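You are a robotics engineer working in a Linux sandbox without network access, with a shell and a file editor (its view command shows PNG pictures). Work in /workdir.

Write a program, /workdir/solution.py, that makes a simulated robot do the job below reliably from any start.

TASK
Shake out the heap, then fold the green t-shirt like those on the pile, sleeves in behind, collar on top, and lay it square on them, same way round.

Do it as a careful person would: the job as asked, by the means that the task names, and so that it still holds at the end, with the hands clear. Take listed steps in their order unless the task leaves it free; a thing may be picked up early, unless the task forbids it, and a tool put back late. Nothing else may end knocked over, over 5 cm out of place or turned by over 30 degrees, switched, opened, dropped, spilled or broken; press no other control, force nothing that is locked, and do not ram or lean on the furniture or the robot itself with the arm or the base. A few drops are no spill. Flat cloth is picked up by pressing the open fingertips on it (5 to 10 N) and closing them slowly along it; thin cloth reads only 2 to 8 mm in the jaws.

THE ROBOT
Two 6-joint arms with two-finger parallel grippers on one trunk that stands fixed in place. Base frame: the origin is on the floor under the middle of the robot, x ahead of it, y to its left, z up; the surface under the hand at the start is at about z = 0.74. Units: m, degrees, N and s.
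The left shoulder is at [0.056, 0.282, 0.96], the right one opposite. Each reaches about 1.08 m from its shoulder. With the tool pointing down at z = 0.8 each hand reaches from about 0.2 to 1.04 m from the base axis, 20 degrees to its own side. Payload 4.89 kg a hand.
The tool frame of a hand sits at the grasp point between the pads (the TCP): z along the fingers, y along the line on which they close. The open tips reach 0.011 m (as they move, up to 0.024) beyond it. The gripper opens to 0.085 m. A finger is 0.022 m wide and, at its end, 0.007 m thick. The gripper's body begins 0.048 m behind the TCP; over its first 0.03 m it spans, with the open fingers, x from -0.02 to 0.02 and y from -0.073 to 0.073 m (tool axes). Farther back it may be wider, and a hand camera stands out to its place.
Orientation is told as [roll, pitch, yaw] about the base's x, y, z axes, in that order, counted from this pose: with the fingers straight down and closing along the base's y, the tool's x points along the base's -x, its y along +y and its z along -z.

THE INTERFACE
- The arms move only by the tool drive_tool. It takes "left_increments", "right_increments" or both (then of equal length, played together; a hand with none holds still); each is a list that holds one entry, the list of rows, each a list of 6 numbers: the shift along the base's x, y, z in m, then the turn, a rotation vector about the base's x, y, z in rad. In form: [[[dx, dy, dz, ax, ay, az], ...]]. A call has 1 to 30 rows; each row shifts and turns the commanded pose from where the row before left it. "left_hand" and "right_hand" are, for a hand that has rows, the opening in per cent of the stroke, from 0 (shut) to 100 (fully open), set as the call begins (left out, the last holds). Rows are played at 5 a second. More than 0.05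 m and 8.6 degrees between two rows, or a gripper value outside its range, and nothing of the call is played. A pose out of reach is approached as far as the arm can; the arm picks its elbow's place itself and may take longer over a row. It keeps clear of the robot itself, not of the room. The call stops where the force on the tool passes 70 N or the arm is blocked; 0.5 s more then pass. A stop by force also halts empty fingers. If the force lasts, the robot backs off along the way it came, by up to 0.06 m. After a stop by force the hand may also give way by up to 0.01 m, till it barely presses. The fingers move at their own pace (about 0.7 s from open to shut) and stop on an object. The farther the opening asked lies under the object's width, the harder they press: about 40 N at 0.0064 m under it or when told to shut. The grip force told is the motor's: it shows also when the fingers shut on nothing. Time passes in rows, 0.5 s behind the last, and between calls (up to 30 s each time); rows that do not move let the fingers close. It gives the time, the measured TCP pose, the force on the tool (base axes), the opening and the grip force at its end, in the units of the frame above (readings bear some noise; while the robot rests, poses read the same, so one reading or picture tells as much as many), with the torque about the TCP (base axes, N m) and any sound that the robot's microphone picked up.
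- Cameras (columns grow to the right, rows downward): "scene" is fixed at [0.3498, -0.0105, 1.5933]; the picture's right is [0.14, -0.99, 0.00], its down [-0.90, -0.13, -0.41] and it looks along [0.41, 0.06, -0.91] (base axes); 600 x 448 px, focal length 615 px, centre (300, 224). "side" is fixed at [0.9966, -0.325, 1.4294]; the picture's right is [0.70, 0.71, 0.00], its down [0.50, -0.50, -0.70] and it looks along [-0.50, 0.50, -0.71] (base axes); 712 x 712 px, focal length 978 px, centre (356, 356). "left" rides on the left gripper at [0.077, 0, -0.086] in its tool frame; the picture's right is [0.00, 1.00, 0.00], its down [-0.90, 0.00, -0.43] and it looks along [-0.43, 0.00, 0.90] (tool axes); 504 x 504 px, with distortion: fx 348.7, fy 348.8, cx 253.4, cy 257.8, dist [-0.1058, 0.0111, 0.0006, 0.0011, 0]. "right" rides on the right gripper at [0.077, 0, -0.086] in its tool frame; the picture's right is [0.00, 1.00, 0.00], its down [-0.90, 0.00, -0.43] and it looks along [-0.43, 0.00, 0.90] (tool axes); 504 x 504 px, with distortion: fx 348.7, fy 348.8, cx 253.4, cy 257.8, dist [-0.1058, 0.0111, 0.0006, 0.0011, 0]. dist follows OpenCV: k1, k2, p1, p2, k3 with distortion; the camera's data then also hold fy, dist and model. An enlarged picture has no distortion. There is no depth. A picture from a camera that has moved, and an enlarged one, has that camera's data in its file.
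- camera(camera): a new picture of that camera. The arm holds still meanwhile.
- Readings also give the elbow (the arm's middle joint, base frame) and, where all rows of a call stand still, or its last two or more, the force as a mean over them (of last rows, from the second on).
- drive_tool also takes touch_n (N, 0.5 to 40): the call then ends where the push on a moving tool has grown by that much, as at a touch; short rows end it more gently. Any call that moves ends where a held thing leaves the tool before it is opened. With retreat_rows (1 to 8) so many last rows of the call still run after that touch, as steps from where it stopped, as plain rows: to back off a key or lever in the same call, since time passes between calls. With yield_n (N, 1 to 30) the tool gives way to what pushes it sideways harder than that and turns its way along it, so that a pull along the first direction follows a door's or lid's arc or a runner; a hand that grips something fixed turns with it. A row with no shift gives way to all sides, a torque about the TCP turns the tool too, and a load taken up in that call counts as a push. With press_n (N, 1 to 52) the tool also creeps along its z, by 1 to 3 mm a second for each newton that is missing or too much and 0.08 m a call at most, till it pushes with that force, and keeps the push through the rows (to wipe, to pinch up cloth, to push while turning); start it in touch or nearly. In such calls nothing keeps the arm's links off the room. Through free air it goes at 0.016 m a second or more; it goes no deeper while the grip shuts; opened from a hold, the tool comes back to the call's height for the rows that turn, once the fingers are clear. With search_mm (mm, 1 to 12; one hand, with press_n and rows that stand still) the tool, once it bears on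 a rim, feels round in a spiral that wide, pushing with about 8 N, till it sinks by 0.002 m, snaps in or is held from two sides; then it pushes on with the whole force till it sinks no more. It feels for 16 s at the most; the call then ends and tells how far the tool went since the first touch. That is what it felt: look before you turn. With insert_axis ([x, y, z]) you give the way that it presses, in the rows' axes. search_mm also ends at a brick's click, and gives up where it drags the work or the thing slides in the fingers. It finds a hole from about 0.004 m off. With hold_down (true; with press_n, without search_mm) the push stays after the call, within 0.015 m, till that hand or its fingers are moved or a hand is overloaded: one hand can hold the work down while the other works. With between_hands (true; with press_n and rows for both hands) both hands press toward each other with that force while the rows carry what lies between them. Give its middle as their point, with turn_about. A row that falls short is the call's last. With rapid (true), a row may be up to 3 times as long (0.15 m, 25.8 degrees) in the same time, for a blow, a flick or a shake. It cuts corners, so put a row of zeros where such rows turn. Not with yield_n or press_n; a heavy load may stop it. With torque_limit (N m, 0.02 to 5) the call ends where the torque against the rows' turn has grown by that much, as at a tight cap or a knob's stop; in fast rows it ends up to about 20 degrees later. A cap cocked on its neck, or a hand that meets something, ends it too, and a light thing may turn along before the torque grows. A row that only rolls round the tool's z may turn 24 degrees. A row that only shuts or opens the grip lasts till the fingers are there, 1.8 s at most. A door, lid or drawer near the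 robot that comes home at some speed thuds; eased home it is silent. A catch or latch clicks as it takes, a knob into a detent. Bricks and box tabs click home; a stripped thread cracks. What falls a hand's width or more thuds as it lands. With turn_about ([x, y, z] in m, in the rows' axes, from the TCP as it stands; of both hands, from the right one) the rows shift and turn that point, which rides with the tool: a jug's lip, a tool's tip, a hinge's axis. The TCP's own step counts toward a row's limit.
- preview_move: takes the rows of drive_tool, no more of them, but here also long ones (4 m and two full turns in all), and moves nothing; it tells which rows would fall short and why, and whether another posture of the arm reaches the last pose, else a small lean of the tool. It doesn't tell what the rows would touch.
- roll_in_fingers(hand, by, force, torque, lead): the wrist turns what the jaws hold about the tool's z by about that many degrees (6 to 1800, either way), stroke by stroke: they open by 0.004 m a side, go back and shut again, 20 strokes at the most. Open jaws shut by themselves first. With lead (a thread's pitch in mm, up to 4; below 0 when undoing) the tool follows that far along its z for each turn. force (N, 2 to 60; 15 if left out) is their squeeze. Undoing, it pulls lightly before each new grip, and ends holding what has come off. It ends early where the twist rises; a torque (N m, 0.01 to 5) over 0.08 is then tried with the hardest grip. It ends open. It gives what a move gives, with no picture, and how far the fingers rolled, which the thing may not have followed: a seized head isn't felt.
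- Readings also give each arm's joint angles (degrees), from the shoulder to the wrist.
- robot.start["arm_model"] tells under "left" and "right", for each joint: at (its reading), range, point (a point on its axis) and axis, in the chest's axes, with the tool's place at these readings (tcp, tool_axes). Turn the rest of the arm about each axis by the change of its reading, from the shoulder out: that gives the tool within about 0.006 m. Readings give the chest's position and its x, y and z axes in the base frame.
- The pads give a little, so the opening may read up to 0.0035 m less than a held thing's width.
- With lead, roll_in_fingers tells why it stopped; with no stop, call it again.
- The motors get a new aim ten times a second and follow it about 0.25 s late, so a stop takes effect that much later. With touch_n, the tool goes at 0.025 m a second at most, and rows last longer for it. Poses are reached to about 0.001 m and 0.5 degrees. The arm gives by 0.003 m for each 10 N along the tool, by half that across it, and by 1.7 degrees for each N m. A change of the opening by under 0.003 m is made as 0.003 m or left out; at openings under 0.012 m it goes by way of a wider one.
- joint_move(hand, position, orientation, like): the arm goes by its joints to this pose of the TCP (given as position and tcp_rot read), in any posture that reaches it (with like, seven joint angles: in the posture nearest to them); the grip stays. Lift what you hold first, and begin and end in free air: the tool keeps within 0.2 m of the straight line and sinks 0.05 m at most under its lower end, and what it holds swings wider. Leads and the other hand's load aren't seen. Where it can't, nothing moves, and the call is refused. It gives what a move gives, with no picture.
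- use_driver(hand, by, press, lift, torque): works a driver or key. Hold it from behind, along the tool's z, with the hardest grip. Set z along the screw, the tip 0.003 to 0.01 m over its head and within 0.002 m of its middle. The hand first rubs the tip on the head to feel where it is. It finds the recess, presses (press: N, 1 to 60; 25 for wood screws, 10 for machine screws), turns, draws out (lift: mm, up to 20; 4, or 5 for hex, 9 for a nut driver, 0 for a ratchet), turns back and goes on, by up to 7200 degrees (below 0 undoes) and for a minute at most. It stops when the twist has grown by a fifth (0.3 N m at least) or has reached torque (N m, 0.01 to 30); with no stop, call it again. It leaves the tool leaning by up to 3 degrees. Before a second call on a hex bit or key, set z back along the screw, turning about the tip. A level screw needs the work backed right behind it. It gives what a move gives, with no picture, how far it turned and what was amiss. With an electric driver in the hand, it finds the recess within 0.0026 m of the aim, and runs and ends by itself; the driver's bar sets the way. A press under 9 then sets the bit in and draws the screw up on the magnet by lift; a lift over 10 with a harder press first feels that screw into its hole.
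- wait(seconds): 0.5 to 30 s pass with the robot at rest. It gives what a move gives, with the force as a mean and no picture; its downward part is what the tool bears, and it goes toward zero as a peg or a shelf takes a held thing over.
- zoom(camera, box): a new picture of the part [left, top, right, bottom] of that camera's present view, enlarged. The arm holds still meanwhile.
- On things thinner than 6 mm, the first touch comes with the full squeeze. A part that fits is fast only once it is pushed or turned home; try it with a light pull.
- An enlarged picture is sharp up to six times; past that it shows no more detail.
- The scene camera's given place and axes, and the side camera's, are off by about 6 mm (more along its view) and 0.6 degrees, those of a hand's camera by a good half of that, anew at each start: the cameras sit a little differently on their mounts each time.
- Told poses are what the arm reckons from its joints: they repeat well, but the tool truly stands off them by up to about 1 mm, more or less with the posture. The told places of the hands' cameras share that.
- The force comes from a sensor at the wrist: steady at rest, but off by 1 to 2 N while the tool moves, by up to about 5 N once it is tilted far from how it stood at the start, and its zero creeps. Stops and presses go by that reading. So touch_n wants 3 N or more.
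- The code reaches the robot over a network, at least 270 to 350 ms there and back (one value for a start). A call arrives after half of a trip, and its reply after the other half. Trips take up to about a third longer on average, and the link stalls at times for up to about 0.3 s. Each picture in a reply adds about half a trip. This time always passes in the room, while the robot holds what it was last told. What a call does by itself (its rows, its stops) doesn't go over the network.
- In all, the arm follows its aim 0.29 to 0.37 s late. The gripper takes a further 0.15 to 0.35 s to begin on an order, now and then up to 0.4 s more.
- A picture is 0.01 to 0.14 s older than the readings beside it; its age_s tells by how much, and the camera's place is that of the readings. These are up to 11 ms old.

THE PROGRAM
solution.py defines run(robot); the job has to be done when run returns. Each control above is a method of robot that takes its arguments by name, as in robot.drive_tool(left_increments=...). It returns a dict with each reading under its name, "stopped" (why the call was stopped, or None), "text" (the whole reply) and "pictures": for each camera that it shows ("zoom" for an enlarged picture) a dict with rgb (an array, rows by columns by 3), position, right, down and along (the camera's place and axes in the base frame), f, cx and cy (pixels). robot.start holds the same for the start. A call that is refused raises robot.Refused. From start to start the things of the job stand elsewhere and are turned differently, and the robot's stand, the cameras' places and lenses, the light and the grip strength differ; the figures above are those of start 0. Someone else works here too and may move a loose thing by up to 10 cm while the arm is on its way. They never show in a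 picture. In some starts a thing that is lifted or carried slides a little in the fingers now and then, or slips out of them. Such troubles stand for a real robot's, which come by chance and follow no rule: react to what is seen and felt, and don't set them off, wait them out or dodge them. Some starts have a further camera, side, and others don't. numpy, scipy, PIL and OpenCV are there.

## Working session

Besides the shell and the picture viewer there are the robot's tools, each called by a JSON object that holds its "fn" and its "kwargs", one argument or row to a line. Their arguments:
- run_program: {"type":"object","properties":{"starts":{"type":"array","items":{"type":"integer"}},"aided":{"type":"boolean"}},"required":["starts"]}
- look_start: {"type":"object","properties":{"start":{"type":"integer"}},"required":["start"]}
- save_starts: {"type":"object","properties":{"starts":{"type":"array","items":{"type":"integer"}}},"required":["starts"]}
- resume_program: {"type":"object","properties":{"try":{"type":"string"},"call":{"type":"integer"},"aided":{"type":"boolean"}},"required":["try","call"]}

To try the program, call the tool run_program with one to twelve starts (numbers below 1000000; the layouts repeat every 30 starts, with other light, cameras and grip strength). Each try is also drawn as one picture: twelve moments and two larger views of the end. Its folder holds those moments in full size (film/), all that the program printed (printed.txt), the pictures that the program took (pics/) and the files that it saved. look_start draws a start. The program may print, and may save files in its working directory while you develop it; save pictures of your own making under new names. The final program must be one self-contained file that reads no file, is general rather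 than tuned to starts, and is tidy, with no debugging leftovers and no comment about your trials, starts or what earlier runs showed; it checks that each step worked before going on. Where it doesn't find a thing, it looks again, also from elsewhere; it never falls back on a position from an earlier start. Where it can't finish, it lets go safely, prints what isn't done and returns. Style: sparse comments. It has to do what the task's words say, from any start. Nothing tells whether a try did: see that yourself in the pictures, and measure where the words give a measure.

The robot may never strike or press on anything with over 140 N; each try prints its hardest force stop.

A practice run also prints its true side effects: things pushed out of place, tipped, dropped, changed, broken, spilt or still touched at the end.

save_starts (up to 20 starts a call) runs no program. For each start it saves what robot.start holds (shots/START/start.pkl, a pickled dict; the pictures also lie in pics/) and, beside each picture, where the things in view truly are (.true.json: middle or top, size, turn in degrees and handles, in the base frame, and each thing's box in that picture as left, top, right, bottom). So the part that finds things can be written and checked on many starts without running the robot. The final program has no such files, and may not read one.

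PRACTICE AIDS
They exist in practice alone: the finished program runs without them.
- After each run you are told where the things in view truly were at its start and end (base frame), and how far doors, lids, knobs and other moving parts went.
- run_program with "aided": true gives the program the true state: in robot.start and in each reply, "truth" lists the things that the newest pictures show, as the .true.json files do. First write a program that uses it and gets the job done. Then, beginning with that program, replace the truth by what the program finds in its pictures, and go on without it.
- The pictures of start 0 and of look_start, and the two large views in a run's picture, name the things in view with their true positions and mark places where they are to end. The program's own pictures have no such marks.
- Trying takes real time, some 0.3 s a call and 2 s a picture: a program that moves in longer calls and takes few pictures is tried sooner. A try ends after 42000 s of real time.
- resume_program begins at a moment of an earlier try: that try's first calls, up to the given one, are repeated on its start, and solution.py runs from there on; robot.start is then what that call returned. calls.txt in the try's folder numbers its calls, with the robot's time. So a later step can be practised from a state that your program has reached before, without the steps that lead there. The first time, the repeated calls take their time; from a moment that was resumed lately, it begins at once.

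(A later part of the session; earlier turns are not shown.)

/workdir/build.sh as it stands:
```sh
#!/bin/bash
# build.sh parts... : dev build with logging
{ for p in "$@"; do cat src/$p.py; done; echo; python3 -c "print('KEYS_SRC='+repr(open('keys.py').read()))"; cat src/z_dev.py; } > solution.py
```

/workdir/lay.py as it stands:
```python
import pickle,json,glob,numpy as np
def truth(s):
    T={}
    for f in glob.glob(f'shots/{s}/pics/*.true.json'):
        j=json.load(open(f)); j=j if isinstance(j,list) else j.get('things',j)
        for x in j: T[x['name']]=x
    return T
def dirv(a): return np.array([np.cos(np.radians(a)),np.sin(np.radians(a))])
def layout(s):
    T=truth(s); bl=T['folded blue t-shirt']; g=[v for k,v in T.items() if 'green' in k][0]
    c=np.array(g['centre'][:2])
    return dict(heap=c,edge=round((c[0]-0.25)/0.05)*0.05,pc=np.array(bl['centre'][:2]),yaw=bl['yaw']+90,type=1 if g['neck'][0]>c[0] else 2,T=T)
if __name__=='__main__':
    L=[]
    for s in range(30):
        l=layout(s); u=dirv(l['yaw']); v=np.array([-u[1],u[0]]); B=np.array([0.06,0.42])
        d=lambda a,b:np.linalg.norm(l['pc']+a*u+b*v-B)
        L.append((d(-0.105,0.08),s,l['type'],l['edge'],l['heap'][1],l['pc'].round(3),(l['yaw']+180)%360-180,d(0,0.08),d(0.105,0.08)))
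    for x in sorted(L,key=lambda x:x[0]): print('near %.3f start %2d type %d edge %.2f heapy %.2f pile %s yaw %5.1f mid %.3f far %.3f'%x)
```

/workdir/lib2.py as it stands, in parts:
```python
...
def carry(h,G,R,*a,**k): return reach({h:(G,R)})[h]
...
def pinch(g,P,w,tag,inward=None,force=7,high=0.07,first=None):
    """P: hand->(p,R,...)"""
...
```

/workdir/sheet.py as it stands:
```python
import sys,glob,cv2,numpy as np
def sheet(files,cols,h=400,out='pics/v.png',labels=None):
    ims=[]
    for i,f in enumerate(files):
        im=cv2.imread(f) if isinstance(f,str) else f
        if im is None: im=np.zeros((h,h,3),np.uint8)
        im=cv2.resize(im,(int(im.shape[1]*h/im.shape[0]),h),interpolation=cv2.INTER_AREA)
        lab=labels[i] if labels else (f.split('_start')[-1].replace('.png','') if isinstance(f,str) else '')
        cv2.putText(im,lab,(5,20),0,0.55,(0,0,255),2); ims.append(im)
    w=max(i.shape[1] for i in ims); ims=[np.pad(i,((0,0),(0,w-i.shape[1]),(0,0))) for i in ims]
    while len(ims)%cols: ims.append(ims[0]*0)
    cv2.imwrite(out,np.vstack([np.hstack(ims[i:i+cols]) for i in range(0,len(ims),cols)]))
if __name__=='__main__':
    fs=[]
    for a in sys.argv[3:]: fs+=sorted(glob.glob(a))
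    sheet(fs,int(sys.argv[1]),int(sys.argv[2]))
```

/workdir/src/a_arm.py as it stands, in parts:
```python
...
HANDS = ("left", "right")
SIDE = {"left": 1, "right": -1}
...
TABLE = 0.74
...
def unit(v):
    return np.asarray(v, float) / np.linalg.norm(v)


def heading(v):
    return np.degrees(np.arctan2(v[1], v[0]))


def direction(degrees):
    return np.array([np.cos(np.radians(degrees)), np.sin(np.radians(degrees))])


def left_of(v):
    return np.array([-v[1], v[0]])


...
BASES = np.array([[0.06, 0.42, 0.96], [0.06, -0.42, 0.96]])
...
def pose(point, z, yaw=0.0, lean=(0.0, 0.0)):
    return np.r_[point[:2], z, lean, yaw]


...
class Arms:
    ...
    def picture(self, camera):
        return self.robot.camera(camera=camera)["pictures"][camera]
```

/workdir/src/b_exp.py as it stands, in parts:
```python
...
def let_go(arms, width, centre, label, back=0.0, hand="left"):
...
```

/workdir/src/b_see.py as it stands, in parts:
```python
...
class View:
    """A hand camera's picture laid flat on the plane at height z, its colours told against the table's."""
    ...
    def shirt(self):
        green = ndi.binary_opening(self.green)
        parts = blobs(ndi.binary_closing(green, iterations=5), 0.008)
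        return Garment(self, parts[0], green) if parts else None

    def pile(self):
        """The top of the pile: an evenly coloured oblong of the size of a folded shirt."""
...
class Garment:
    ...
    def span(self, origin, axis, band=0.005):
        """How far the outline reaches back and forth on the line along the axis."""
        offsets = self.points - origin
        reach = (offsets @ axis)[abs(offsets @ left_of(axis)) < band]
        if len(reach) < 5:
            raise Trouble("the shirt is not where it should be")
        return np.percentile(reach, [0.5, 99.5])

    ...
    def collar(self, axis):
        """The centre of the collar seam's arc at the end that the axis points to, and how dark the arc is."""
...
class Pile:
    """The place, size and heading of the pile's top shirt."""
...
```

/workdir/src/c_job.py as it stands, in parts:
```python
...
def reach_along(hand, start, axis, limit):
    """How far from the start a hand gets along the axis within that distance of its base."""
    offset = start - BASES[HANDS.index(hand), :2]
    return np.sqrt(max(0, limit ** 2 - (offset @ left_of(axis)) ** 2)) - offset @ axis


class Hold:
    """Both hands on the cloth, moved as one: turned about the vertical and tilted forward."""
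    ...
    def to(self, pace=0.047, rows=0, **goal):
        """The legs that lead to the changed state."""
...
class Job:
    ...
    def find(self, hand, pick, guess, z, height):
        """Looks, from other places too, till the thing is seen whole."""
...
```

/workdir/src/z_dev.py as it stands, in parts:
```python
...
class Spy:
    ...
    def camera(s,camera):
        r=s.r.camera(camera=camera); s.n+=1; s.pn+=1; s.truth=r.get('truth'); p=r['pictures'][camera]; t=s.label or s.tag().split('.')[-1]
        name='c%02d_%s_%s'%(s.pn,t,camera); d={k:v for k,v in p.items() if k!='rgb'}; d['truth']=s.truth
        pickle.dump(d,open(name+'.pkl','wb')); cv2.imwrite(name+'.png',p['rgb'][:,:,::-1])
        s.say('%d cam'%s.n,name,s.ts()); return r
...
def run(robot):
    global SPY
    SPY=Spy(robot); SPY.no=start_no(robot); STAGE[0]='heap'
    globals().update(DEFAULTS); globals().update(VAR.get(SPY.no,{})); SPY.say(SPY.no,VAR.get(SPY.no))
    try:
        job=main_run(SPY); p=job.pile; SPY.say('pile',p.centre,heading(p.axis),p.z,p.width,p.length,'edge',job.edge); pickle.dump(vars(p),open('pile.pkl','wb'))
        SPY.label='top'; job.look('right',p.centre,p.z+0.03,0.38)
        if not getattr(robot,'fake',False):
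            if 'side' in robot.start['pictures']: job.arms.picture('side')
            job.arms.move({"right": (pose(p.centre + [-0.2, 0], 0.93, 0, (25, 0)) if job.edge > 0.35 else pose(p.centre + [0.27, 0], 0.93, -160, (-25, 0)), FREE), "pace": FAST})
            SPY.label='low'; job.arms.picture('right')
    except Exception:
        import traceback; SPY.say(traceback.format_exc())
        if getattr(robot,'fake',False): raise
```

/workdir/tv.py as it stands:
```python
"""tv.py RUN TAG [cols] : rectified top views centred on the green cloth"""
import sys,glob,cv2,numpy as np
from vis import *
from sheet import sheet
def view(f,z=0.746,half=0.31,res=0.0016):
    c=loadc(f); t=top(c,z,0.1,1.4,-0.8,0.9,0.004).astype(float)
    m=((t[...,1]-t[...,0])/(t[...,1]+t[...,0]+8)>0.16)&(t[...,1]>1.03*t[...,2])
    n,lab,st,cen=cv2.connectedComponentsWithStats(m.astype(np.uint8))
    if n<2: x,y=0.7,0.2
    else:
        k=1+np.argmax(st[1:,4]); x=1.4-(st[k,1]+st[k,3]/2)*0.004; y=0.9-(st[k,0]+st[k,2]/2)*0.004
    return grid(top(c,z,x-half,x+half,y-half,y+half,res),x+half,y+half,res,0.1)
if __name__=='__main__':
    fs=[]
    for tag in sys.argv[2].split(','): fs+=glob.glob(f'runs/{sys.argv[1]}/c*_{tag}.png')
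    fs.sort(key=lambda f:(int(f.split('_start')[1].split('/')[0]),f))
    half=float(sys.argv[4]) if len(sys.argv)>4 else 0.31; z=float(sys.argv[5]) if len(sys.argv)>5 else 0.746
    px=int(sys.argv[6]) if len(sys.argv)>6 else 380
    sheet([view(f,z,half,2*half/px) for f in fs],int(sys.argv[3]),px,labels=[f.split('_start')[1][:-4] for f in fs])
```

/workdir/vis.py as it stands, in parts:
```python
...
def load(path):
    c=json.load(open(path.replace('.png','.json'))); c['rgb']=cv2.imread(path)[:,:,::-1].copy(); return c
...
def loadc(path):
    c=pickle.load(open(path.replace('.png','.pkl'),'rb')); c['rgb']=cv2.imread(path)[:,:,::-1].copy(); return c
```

View /workdir/pics/v1.png

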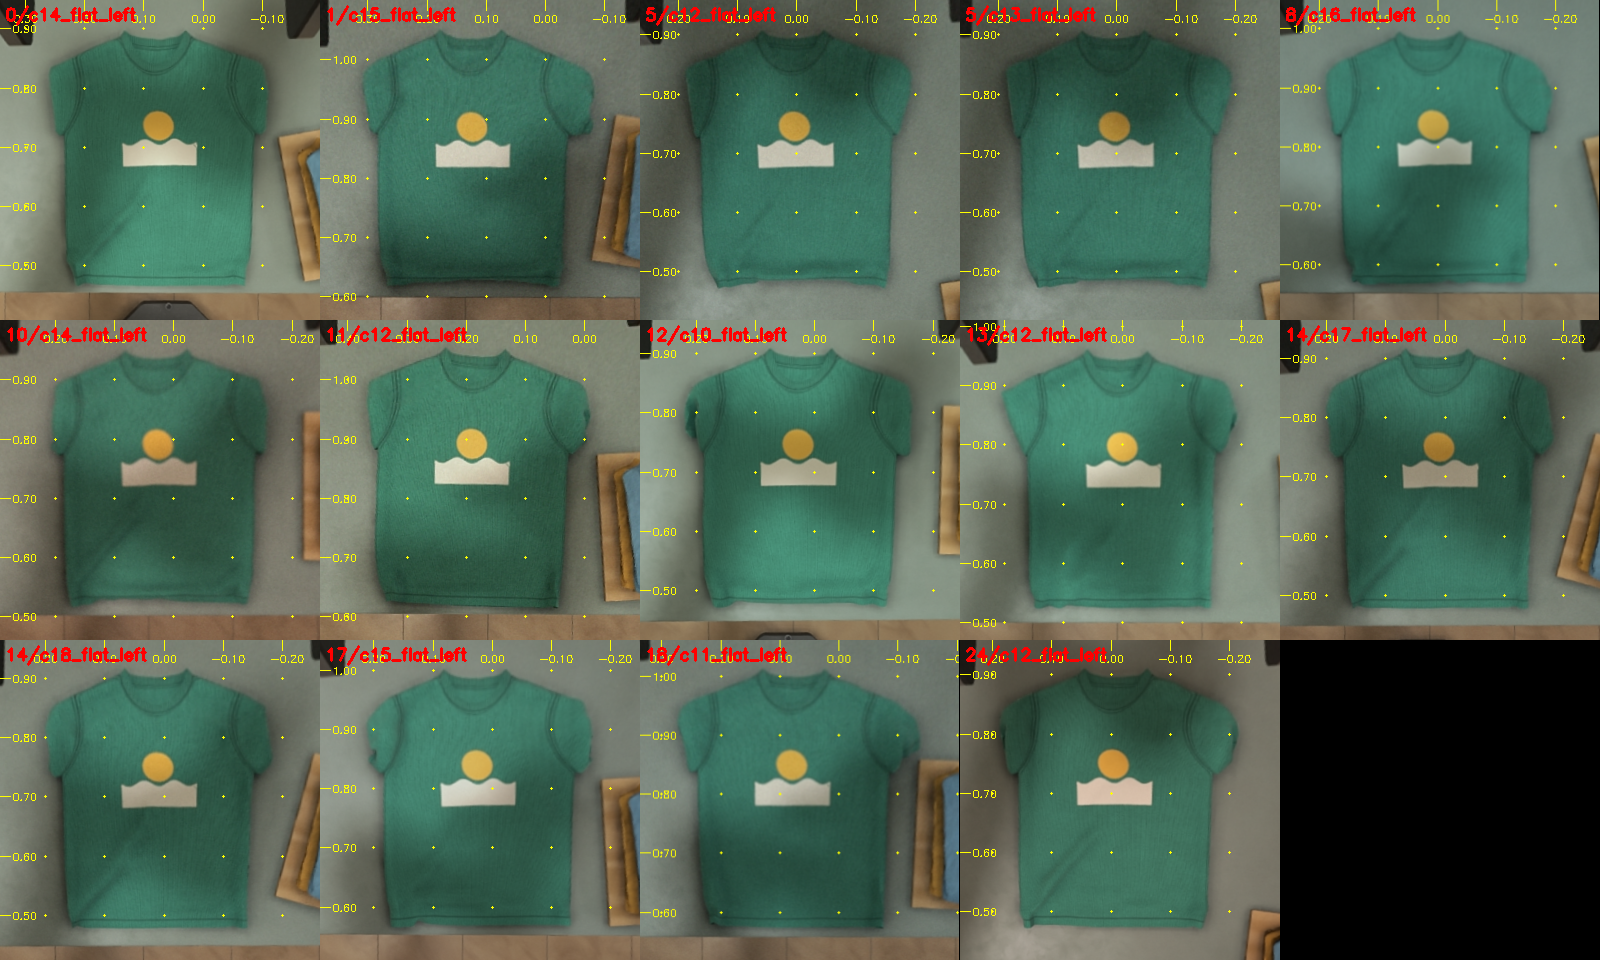

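View /workdir/pics/v2.png

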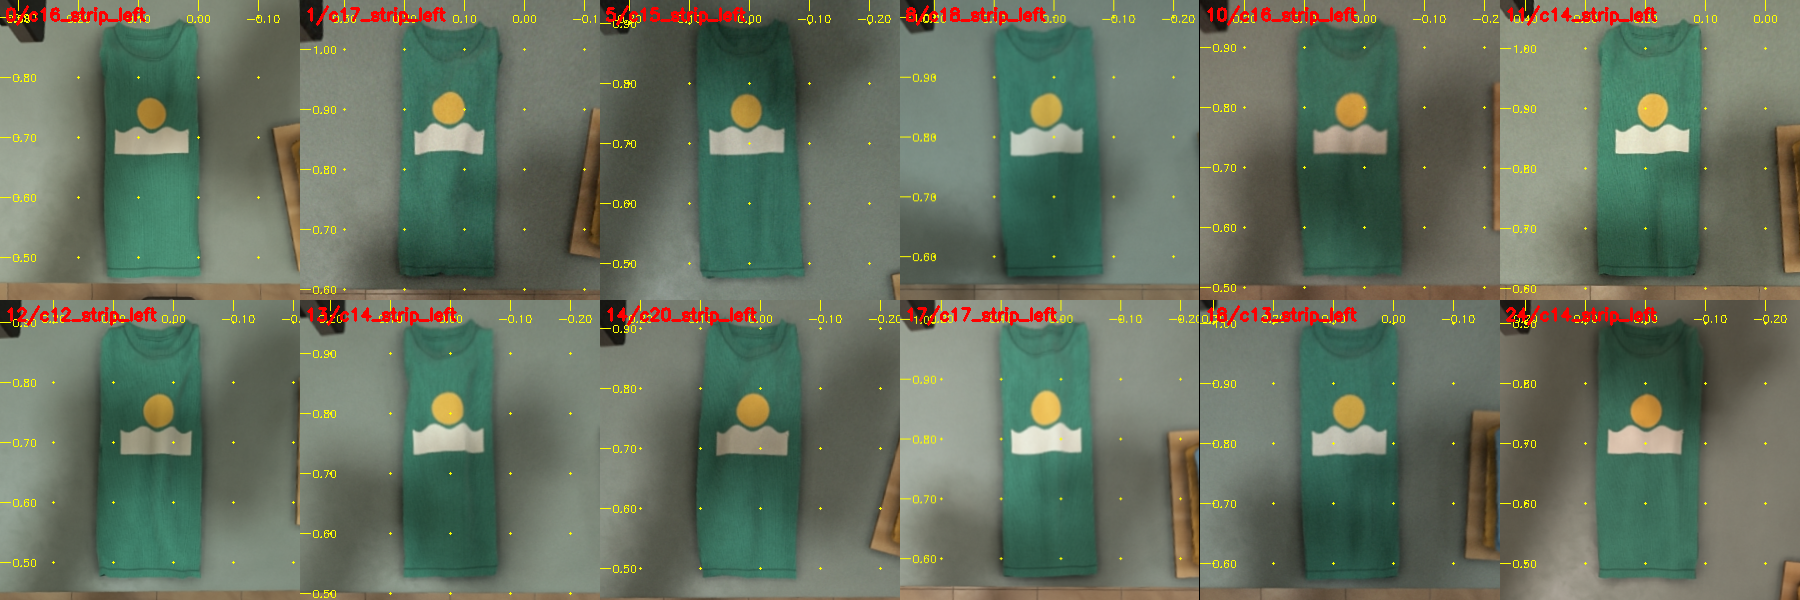

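```bash
cd /workdir && python3 tv.py '008_*' lay1_left,lay2_left,lay3_left 6 0.31 0.746 300; cat tp.py | head -30
```

```text
import glob,numpy as np,cv2,lay,time,sys
from vis import loadc
exec(open('src/a_arm.py').read()+open('src/b_see.py').read())
def L1(s,tag): return loadc(glob.glob(f'runs/007_start{s}/c*_{tag}.png')[0])
def green(c): return [x for x in c['truth'] if 'green' in x['name']][0]
if __name__=='__main__':
  for s in (0,1,2,3,5,8,9,11,12,16,21,23):
    L=lay.layout(s); t=time.process_time()
    v=View(L1(s,'survey_left'),0.745); g=v.shirt(); print(s,'edge %.3f (%.2f)'%(v.near_edge(),L['edge']),'whole',g.whole,end=' ')
    a=View(L1(s,'survey_right'),0.78).pile(); b=View(L1(s,'close_right'),0.79).pile(); p=Pile(b)
    print('z %.3f'%height_between(a,b),a.whole,b.whole,'pile d',((p.centre-L['pc'])*1000).round(),'yaw %.1f'%wrap(heading(p.axis)-L['yaw']),'size %.3f %.3f'%(p.width,p.length),'col %.4f %.4f'%(b.collar(p.axis)[1],b.collar(-p.axis)[1]),end=' ')
    g=View(L1(s,'close_left'),0.745).shirt(); A,B=max(itertools.combinations(g.corners(),2),key=lambda p:np.linalg.norm(p[0][0]-p[1][0])); sg=1 if L['type']==1 else -1
    print('\n     cuffs',[((sg*(q[0]-0.01*q[1]-L['heap'])*1000).round().tolist(),round(heading(sg*q[1]))) for q in sorted((A,B),key=lambda q:sg*q[1][1])],'heap hem',g.hem(),end=' ')
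    c=L1(s,'lay1_left'); g=View(c,0.745).shirt(); H=np.array(green(c)['own_corners'])[:2,:2]; h=g.hem()
    print('lay1 face',g.face_up,g.whole,'hem err',None if h is None else ((h-(H if g.face_up else H[::-1]))*1000).round().tolist(),'cpu %.1f'%(time.process_time()-t))
```

View /workdir/pics/v.png

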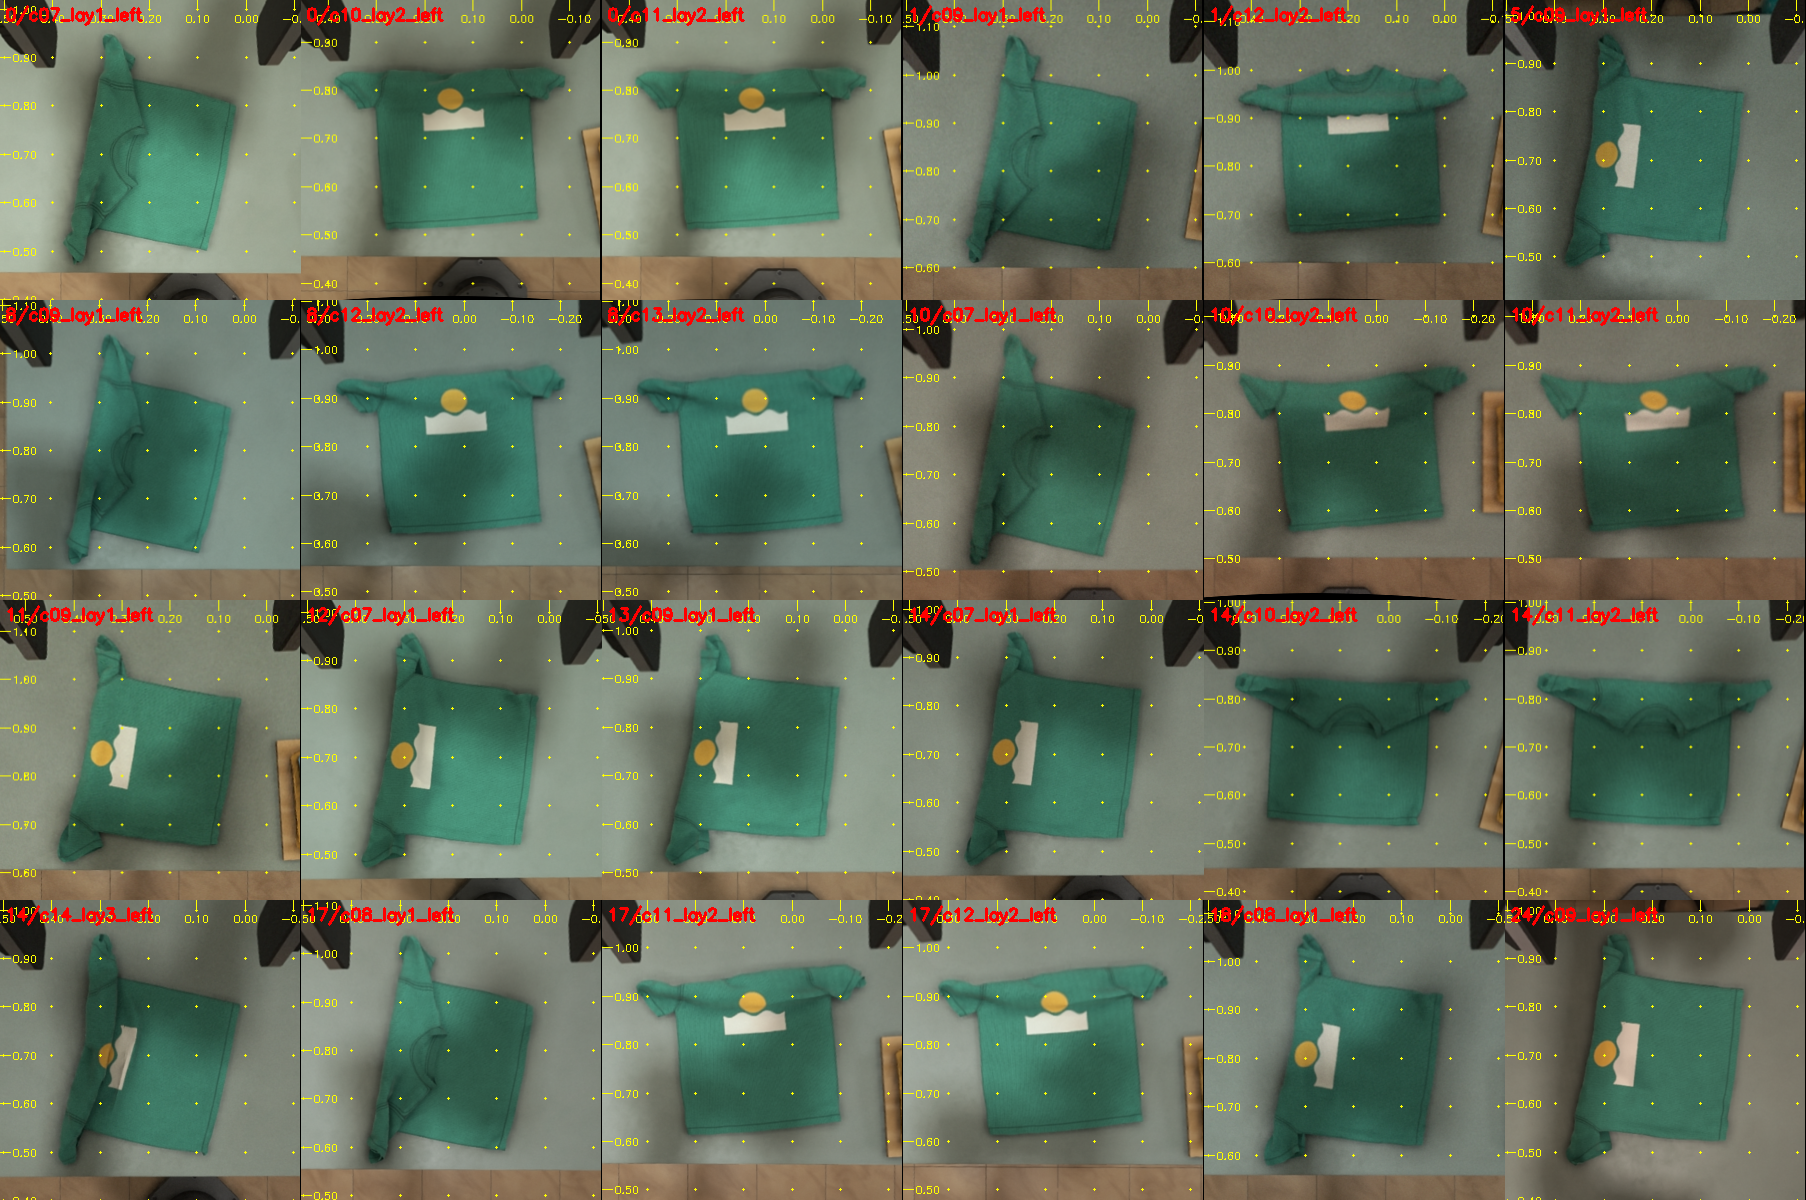

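```bash
cd /workdir && cat > t5.py <<'E'
import glob,numpy as np,cv2,lay,sys,re,pickle
from vis import loadc
exec(open('src/a_arm.py').read()+open('src/b_see.py').read())
run=sys.argv[1]
def last(s,tag): return loadc(sorted(glob.glob(f'runs/{run}_start{s}/c*_{tag}.png'))[-1])
for s in sorted(int(d.split('start')[1]) for d in glob.glob(f'runs/{run}_start*')):
    c=last(s,'strip_left'); g=View(c,0.752).shirt(); T=[x for x in c['truth'] if 'green' in x['name']][0]
    r=cv2.minAreaRect(g.points.astype(np.float32)); cs=cv2.boxPoints(r); ax=unit(max(cs[1]-cs[0],cs[2]-cs[1],key=np.linalg.norm)); ax=ax*np.sign(ax[0])
    col,d=g.collar(ax); lo,hi=g.span(col,ax,0.05)
    out=[]
    for k in (0.035,0.09,0.15,0.205,0.3,0.39):
        e=g.span(col-k*ax,left_of(ax)); out.append('%+.0f/%+.0f=%.0f'%(1e3*e[1],1e3*e[0],1e3*np.ptp(e)))
    print('%3d ax %.1f len %.0f %.0f top %.3f'%(s,heading(ax),1e3*lo,1e3*hi,T['top_z']),' '.join(out),'neck-col',((np.array(T['neck'][:2])-col)*1e3).round(),'hemc',[(round(1e3*(np.array(p[:2])-col)@left_of(ax))) for p in T['own_corners']])
E
python3 t5.py 008; for s in 0 1 5 8 10 11 12 13 14 17 18 24; do grep -E "tuck.pinch n=1|tuck.carry" runs/008_start$s/log.txt | sed -E 's/.*op([0-9.]+) \|.*op([0-9.]+).*/\1 \2/' | tr '\n' '|'; echo $s; done
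```

```text
  0 ax 0.8 len -423 -8 top 0.773 +77/-81=158 +76/-78=154 +73/-79=152 +73/-81=154 +77/-77=154 +74/-80=154 neck-col [-3. -0.] hemc [21, -29, -16, 13]
  1 ax -1.3 len -419 -9 top 0.775 +79/-81=160 +78/-80=158 +76/-78=154 +75/-81=156 +77/-83=160 +77/-81=158 neck-col [0. 3.] hemc [20, -15, -44, 3]
  5 ax 1.5 len -427 -10 top 0.773 +78/-76=154 +82/-82=164 +81/-81=162 +81/-81=162 +83/-85=168 +82/-87=168 neck-col [-8. -3.] hemc [25, -26, -32, 10]
  8 ax 2.0 len -423 -11 top 0.775 +75/-88=162 +74/-88=162 +73/-90=162 +74/-92=166 +76/-90=166 +71/-91=162 neck-col [-6. -1.] hemc [25, -24, -42, 29]
 10 ax 1.3 len -424 -10 top 0.774 +86/-76=162 +89/-77=166 +89/-77=166 +92/-76=168 +90/-78=168 +86/-78=164 neck-col [-8. -6.] hemc [35, -23, -22, -11]
 11 ax -0.0 len -426 -10 top 0.769 +84/-78=162 +86/-80=166 +88/-80=168 +92/-78=170 +92/-76=168 +92/-76=168 neck-col [-7.  1.] hemc [29, -22, -21, 12]
 12 ax -0.8 len -426 -10 top 0.772 +92/-70=162 +94/-72=166 +93/-73=166 +94/-76=170 +97/-75=172 +96/-76=172 neck-col [ -9. -10.] hemc [38, -40, -34, -5]
 13 ax 1.0 len -425 -10 top 0.776 +65/-81=146 +62/-80=142 +65/-77=142 +70/-78=148 +72/-80=152 +71/-81=152 neck-col [-4.  7.] hemc [7, -12, -41, -22]
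 14 ax -1.7 len -426 -8 top 0.777 +80/-72=152 +81/-79=160 +83/-81=164 +87/-83=170 +88/-81=170 +82/-80=162 neck-col [-0.  0.] hemc [19, -7, -44, 7]
 17 ax 2.0 len -429 -11 top 0.774 +70/-77=147 +71/-77=148 +69/-75=144 +71/-77=148 +75/-76=150 +76/-76=152 neck-col [-9. -1.] hemc [13, -4, -49, 23]
 18 ax 0.4 len -427 -9 top 0.771 +81/-80=162 +82/-80=162 +80/-80=160 +81/-79=160 +79/-81=160 +74/-80=154 neck-col [-12.  -3.] hemc [29, -16, -30, -11]
 24 ax -1.2 len -427 -8 top 0.772 +79/-85=164 +77/-91=168 +78/-92=170 +81/-91=172 +79/-91=170 +73/-91=164 neck-col [-5. -3.] hemc [21, -54, -30, 5]
5.6 4.9|3.2 4.9|3.2 5.2|3.2 4.9|0
3.1 5.9|2.8 4.0|3.1 1.9|3.1 1.9|1
3.6 4.8|3.6 2.4|3.6 4.0|3.6 3.6|5
3.2 3.2|3.2 2.9|2.9 4.3|2.9 4.3|8
4.3 4.3|4.1 4.1|3.1 4.8|3.1 4.8|10
3.6 4.0|3.2 4.0|4.8 4.0|4.3 4.0|11
3.3 4.4|3.3 4.4|3.3 3.3|3.3 3.3|12
3.2 2.0|3.2 2.0|5.6 3.2|3.2 3.2|13
5.6 2.4|3.6 2.4|3.2 2.4|3.2 2.4|14
4.5 3.3|4.5 3.3|2.7 4.5|2.7 3.9|17
3.2 4.8|2.7 4.4|3.6 3.6|3.6 3.6|18
4.0 2.9|4.0 2.9|3.2 4.3|3.2 4.0|24
```

```bash
cd /workdir && head -5 runs/008_start0/calls.txt; sed -n 58,66p runs/008_start0/calls.txt | cut -c1-200; for s in 0 1 5 8 10 11 12 13 14 17 18 24; do python3 -c "
import pickle;print($s,list(pickle.load(open('shots/$s/start.pkl','rb'))['pictures']))"; done
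cat > src/x_exp.py <<'E'

import types
X=dict(inset=0.028,opening=0.055,short=-0.003,add=15,tilt=25,study=True)
def stack(self, strip, axis):
    arms = self.arms
    self.pile = pile = Pile(self.find("right", View.pile, self.pile.centre, self.pile.z, 0.42))
    collar = strip.collar(axis)[0]
    fold = collar - (pile.length - X['short']) * axis
    edges = strip.span(fold, left_of(axis))
    fold = fold + edges.mean() * left_of(axis)
    axis = unit(collar - fold)
    across = {h: SIDE[h] * left_of(axis) for h in HANDS}
    self.pinch({h: pose(fold + (np.ptp(edges) / 2 - X['inset']) * across[h], TABLE + 0.007,
                        heading(axis) - 90 * SIDE[h], -8 * across[h]) for h in HANDS},
               X['opening'], None, least=0.005, force=8)
    splay=np.mean([-arms.at[h][3:5]@across[h] for h in HANDS])
    hold = Hold(arms, splay=splay)
    def shot(label):
        SPY.label=label; arms.picture('side'); SPY.label=None
    near = pile.centre - pile.length / 2 * pile.axis
    far = min(pile.length + 0.033, reach_along("left", near + hold.width / 2 * left_of(pile.axis), pile.axis, 1.04))
    tilt = np.clip(300 * (np.linalg.norm(near - BASES[1, :2]) - 0.28), 0, 30)
    self.carry(*hold.to(at=hold.at + 0.005 * axis, z=0.8), *hold.to(at=hold.at + 0.01 * axis, z=0.87)); shot('h0')
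    self.carry(*hold.to(z=0.93)); shot('h1')
    self.carry(*hold.to(z=1.03)); shot('h2')
    self.carry(*hold.to(at=np.array([0.6,0.0]),turn=-25),{'rows':2}); shot('h3')
    self.carry(*hold.to(splay=splay+X['add']),{'rows':2}); shot('h4')
    self.carry(*hold.to(tilt=25),{'rows':2}); shot('h5')
    self.carry(*hold.to(at=near + far * pile.axis, z=pile.z + 0.24, turn=heading(pile.axis), tilt=min(25, tilt + 10)),{"rows": 2}); shot('h6')
    self.carry(*hold.to(0.03, at=near + (far - 0.005) * pile.axis, z=pile.z + 0.2),
               *hold.to(0.03, at=near + (far - 0.04) * pile.axis, z=pile.z + 0.172),
               *hold.to(0.035, at=near + 0.058 * pile.axis, z=pile.z + 0.058, tilt=0.9 * tilt),
               *hold.to(0.02, at=near + 0.021 * pile.axis, z=pile.z + 0.034, tilt=tilt))
    self.let_go(0.03 if tilt > 20 else 0.055, back=0.04)
def run(robot):
    job=Job(robot); job.edge=0.456
    job.pile=types.SimpleNamespace(centre=np.array([0.603,-0.2655]),z=0.7816)
    strip=View(robot.start['pictures']['left'],TABLE+0.009).shirt()
    stack(job,strip,direction(0.8))
    return job
E
python3 - <<'E'
s=open('src/z_dev.py').read()
s=s.replace("if not getattr(robot,'fake',False):","if getattr(robot,'fake',False) is not True:").replace("if getattr(robot,'fake',False): raise","if getattr(robot,'fake',False) is True: raise")
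s=s.replace("if 'side' in robot.start['pictures']: job.arms.picture('side')","""try: job.arms.picture('side')
            except robot.Refused: pass""")
open('src/z_dev.py','w').write(s)
E
./build.sh a_arm b_see c_job v_var x_exp
```

```text
1 1.4 s drive_tool
2 1.7 s camera
3 3.6 s drive_tool
4 4.0 s camera
5 5.6 s drive_tool
58 138.3 s drive_tool
59 141.1 s drive_tool
60 144.1 s drive_tool
61 144.4 s camera
62 147.3 s drive_tool
63 147.6 s camera
64 151.3 s drive_tool
65 151.7 s camera
66 152.2 s camera
0 ['scene', 'right', 'left', 'side']
1 ['scene', 'right', 'left', 'side']
5 ['scene', 'right', 'left', 'side']
8 ['scene', 'right', 'left', 'side']
10 ['scene', 'right', 'left', 'side']
11 ['scene', 'right', 'left', 'side']
12 ['scene', 'right', 'left', 'side']
13 ['scene', 'right', 'left', 'side']
14 ['scene', 'right', 'left', 'side']
17 ['scene', 'right', 'left', 'side']
18 ['scene', 'right', 'left', 'side']
24 ['scene', 'right', 'left', 'side']
```

{"fn": "resume_program", "kwargs": {
  "try": "008_start0",
  "call": 61,
  "aided": true
}}

```text
start 0: the program ran to its end; ended at 188 s after 26 calls; force stops 0; side effects: none; picture: runs/009_start0/film.png
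truly, at the start (base frame, m): green t-shirt middle [0.703, 0.079, 0.772], its own corners (two of the hem, then the upper outer ends) [[0.624, 0.075, 0.741], [0.696, 0.084, 0.741], [0.752, -0.019, 0.741], [0.648, 0.156, 0.741]], the middle of its top edge [0.787, 0.057, 0.745], 21% lying open; folded blue t-shirt middle [0.612, -0.264, 0.779], turned -78.0 degrees; folded yellow t-shirt middle [0.622, -0.252, 0.758], turned -81.0 degrees; linen board middle [0.616, -0.259, 0.744], turned -79.0 degrees
truly, at the end (base frame, m): green t-shirt middle [0.6, -0.267, 0.808], its own corners (two of the hem, then the upper outer ends) [[0.686, -0.241, 0.809], [0.709, -0.28, 0.797], [0.63, -0.255, 0.807], [0.659, -0.253, 0.809]], the middle of its top edge [0.699, -0.257, 0.801], 24% lying open; folded blue t-shirt middle [0.612, -0.264, 0.779], turned -78.0 degrees; folded yellow t-shirt middle [0.622, -0.252, 0.758], turned -81.0 degrees; linen board middle [0.616, -0.259, 0.744], turned -79.0 degrees
```

```bash
cd /workdir; ls runs/009_start0; cut -c1-220 runs/009_start0/log.txt; python3 meas.py '009_*'; cp pics/v.png pics/v1.png; python3 sheet.py 4 450 'runs/009_start0/c*_side.png' 'runs/009_start0/c*low*.png'
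```

```text
c01_stack_right.pkl
c01_stack_right.png
c02_h0_side.pkl
c02_h0_side.png
c03_h1_side.pkl
c03_h1_side.png
c04_h2_side.pkl
c04_h2_side.png
c05_h3_side.pkl
c05_h3_side.png
c06_h4_side.pkl
c06_h4_side.png
c07_h5_side.pkl
c07_h5_side.png
c08_h6_side.pkl
c08_h6_side.png
c09_top_right.pkl
c09_top_right.png
c10_top_side.pkl
c10_top_side.png
c11_low_right.pkl
c11_low_right.png
calls.txt
film
film.png
log.txt
pics
pile.pkl
printed.txt
solution.py
28 None
1 stack n=4 t=147.3 r=6 | [0.5, 0.419, 1.05, 0, 0, 0] F[0.2, -0.7, 0.0] op84.8 | [0.635, -0.267, 1.084, -8, 0, 0] F[0.1, 0.2, -0.6] op85.1 
2 cam c01_stack_right 
      own [[0.472, 0.099, 0.742], [0.478, 0.049, 0.742], [0.802, 0.066, 0.741], [0.822, 0.095, 0.741]] neck [0.888, 0.083, 0.742] top 0.773
3 stack.pinch n=10 t=151.9 r=37 | [0.682, 0.12, 0.759, 1, -23, -88] F[1.1, -0.3, 0.0] op54.7 | [0.683, 0.035, 0.759, -1, 23, 92] F[-0.3, -0.9, 0.7] op55.3 
4 stack.pinch n=3 t=153.4 r=67 | [0.681, 0.117, 0.748, 1, -23, -88] F[1.6, 0.2, 3.7] op55.3 | [0.684, 0.036, 0.749, -1, 23, 92] F[-0.1, -0.8, 1.2] op55.3 
5 stack.pinch n=1 t=156.6 r=138 | [0.682, 0.116, 0.751, 1, -24, -88] F[0.2, -1.1, 9.8] op7.2 | [0.685, 0.038, 0.75, -1, 23, 92] F[-0.3, -2.0, 10.1] op7.2 
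6 stack.carry n=3 t=158.1 r=172 | [0.697, 0.117, 0.866, 1, -24, -88] F[0.7, -0.6, -1.0] op7.2 | [0.7, 0.039, 0.866, -1, 24, 92] F[0.1, -0.9, 0.1] op6.8 
7 cam c02_h0_side 
      own [[0.574, 0.1, 0.742], [0.582, 0.042, 0.75], [0.707, 0.081, 0.754], [0.736, 0.094, 0.741]] neck [0.814, 0.068, 0.742] top 0.889
8 stack.carry n=2 t=159.9 r=211 | [0.697, 0.118, 0.929, 1, -25, -88] F[1.2, -0.5, -1.5] op7.2 | [0.7, 0.039, 0.93, -1, 24, 92] F[-0.7, -1.1, -0.5] op6.8 
9 cam c03_h1_side 
      own [[0.658, 0.095, 0.742], [0.666, 0.056, 0.742], [0.685, 0.079, 0.818], [0.676, 0.08, 0.783]] neck [0.724, 0.087, 0.747] top 0.953
10 stack.carry n=3 t=162.0 r=252 | [0.697, 0.117, 1.031, 1, -25, -88] F[1.4, -0.9, -1.4] op7.2 | [0.7, 0.039, 1.03, -1, 25, 92] F[-0.4, -1.1, 0.0] op6.8 
11 cam c04_h2_side 
      own [[0.665, 0.096, 0.84], [0.685, 0.053, 0.833], [0.686, 0.079, 0.918], [0.679, 0.08, 0.883]] neck [0.734, 0.084, 0.849] top 1.054
12 stack.carry n=6 t=164.8 r=309 | [0.616, 0.036, 1.029, -10, -23, -116] F[0.8, -0.4, -1.1] op7.2 | [0.583, -0.035, 1.03, 10, 22, 64] F[-0.6, -0.8, 0.7] op6.8 
13 cam c05_h3_side 
      own [[0.576, 0.029, 0.839], [0.582, -0.02, 0.832], [0.59, 0.007, 0.917], [0.584, 0.009, 0.882]] neck [0.638, -0.016, 0.848] top 1.053
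14 stack.carry n=4 t=167.2 r=359 | [0.617, 0.034, 1.031, -16, -35, -115] F[0.8, 0.1, -0.9] op7.2 | [0.584, -0.035, 1.03, 16, 35, 65] F[-1.2, -1.7, 1.2] op6.8 
15 cam c06_h4_side 
      own [[0.576, 0.023, 0.843], [0.581, 0.004, 0.838], [0.592, 0.008, 0.922], [0.585, 0.005, 0.887]] neck [0.635, -0.021, 0.855] top 1.056
16 stack.carry n=6 t=170.1 r=425 | [0.615, 0.036, 1.03, 6, -45, -116] F[2.1, -1.7, -1.4] op7.2 | [0.583, -0.036, 1.031, 39, 24, 65] F[-1.6, -1.7, 1.9] op6.5 
17 cam c07_h5_side 
      own [[0.578, 0.014, 0.841], [0.589, -0.006, 0.837], [0.594, 0.005, 0.922], [0.59, -0.001, 0.886]] neck [0.641, -0.017, 0.856] top 1.053
18 stack.carry n=9 t=173.4 r=499 | [0.728, -0.198, 1.021, 33, -32, -78] F[1.8, -1.6, -2.0] op7.2 | [0.746, -0.273, 1.022, 16, 43, 102] F[-0.8, -2.4, 1.4] op6.5 
19 cam c08_h6_side 
      own [[0.705, -0.24, 0.832], [0.73, -0.243, 0.828], [0.726, -0.235, 0.913], [0.725, -0.242, 0.877]] neck [0.775, -0.225, 0.846] top 1.045
20 stack.carry n=11 t=177.1 r=601 | [0.514, -0.245, 0.816, 38, -31, -77] F[2.7, -1.4, -1.2] op7.2 | [0.53, -0.322, 0.815, 20, 44, 103] F[-0.7, -2.3, 2.5] op6.5 
21 stack.let_go n=6 t=180.7 r=668 | [0.493, -0.228, 0.961, 38, -30, -77] F[1.6, -1.2, -1.4] op30.1 | [0.518, -0.35, 0.962, 20, 44, 103] F[-1.3, -2.3, 1.9] op30.4 
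pile [ 0.60305829 -0.26551709] 12.859562186668763 0.7816 0.17249139453227466 0.2071744907407687 edge 0.456
22  n=8 t=184.1 r=675 | [0.499, 0.42, 1.052, 0, 0, 0] F[0.2, -0.5, -0.6] op30.1 | [0.635, -0.266, 1.075, -8, 0, 0] F[0.2, -0.1, -0.4] op85.1 
23 cam c09_top_right 
      own [[0.686, -0.241, 0.809], [0.709, -0.28, 0.797], [0.63, -0.255, 0.807], [0.659, -0.253, 0.809]] neck [0.699, -0.257, 0.801] top 0.834
24 cam c10_top_side 
      own [[0.686, -0.241, 0.809], [0.709, -0.28, 0.797], [0.63, -0.255, 0.807], [0.659, -0.253, 0.809]] neck [0.699, -0.257, 0.801] top 0.834
25  n=3 t=186.8 r=683 | [0.499, 0.419, 1.051, 0, 0, 0] F[0.1, -0.4, 0.0] op30.1 | [0.402, -0.266, 0.93, 25, 0, 0] F[-1.4, -0.6, 1.0] op85.1 
26 cam c11_low_right 
      own [[0.686, -0.241, 0.809], [0.709, -0.28, 0.797], [0.63, -0.255, 0.807], [0.659, -0.253, 0.809]] neck [0.699, -0.257, 0.801] top 0.834
  0 far -21 near +4 left -8 right +3 | L 212 W 184 | widths 183 176 161 150 | top 0.834 open 0.24 neck [ 87 -11] corners [(-107, 72), (-114, -71), (81, -99), (90, 75)]
```

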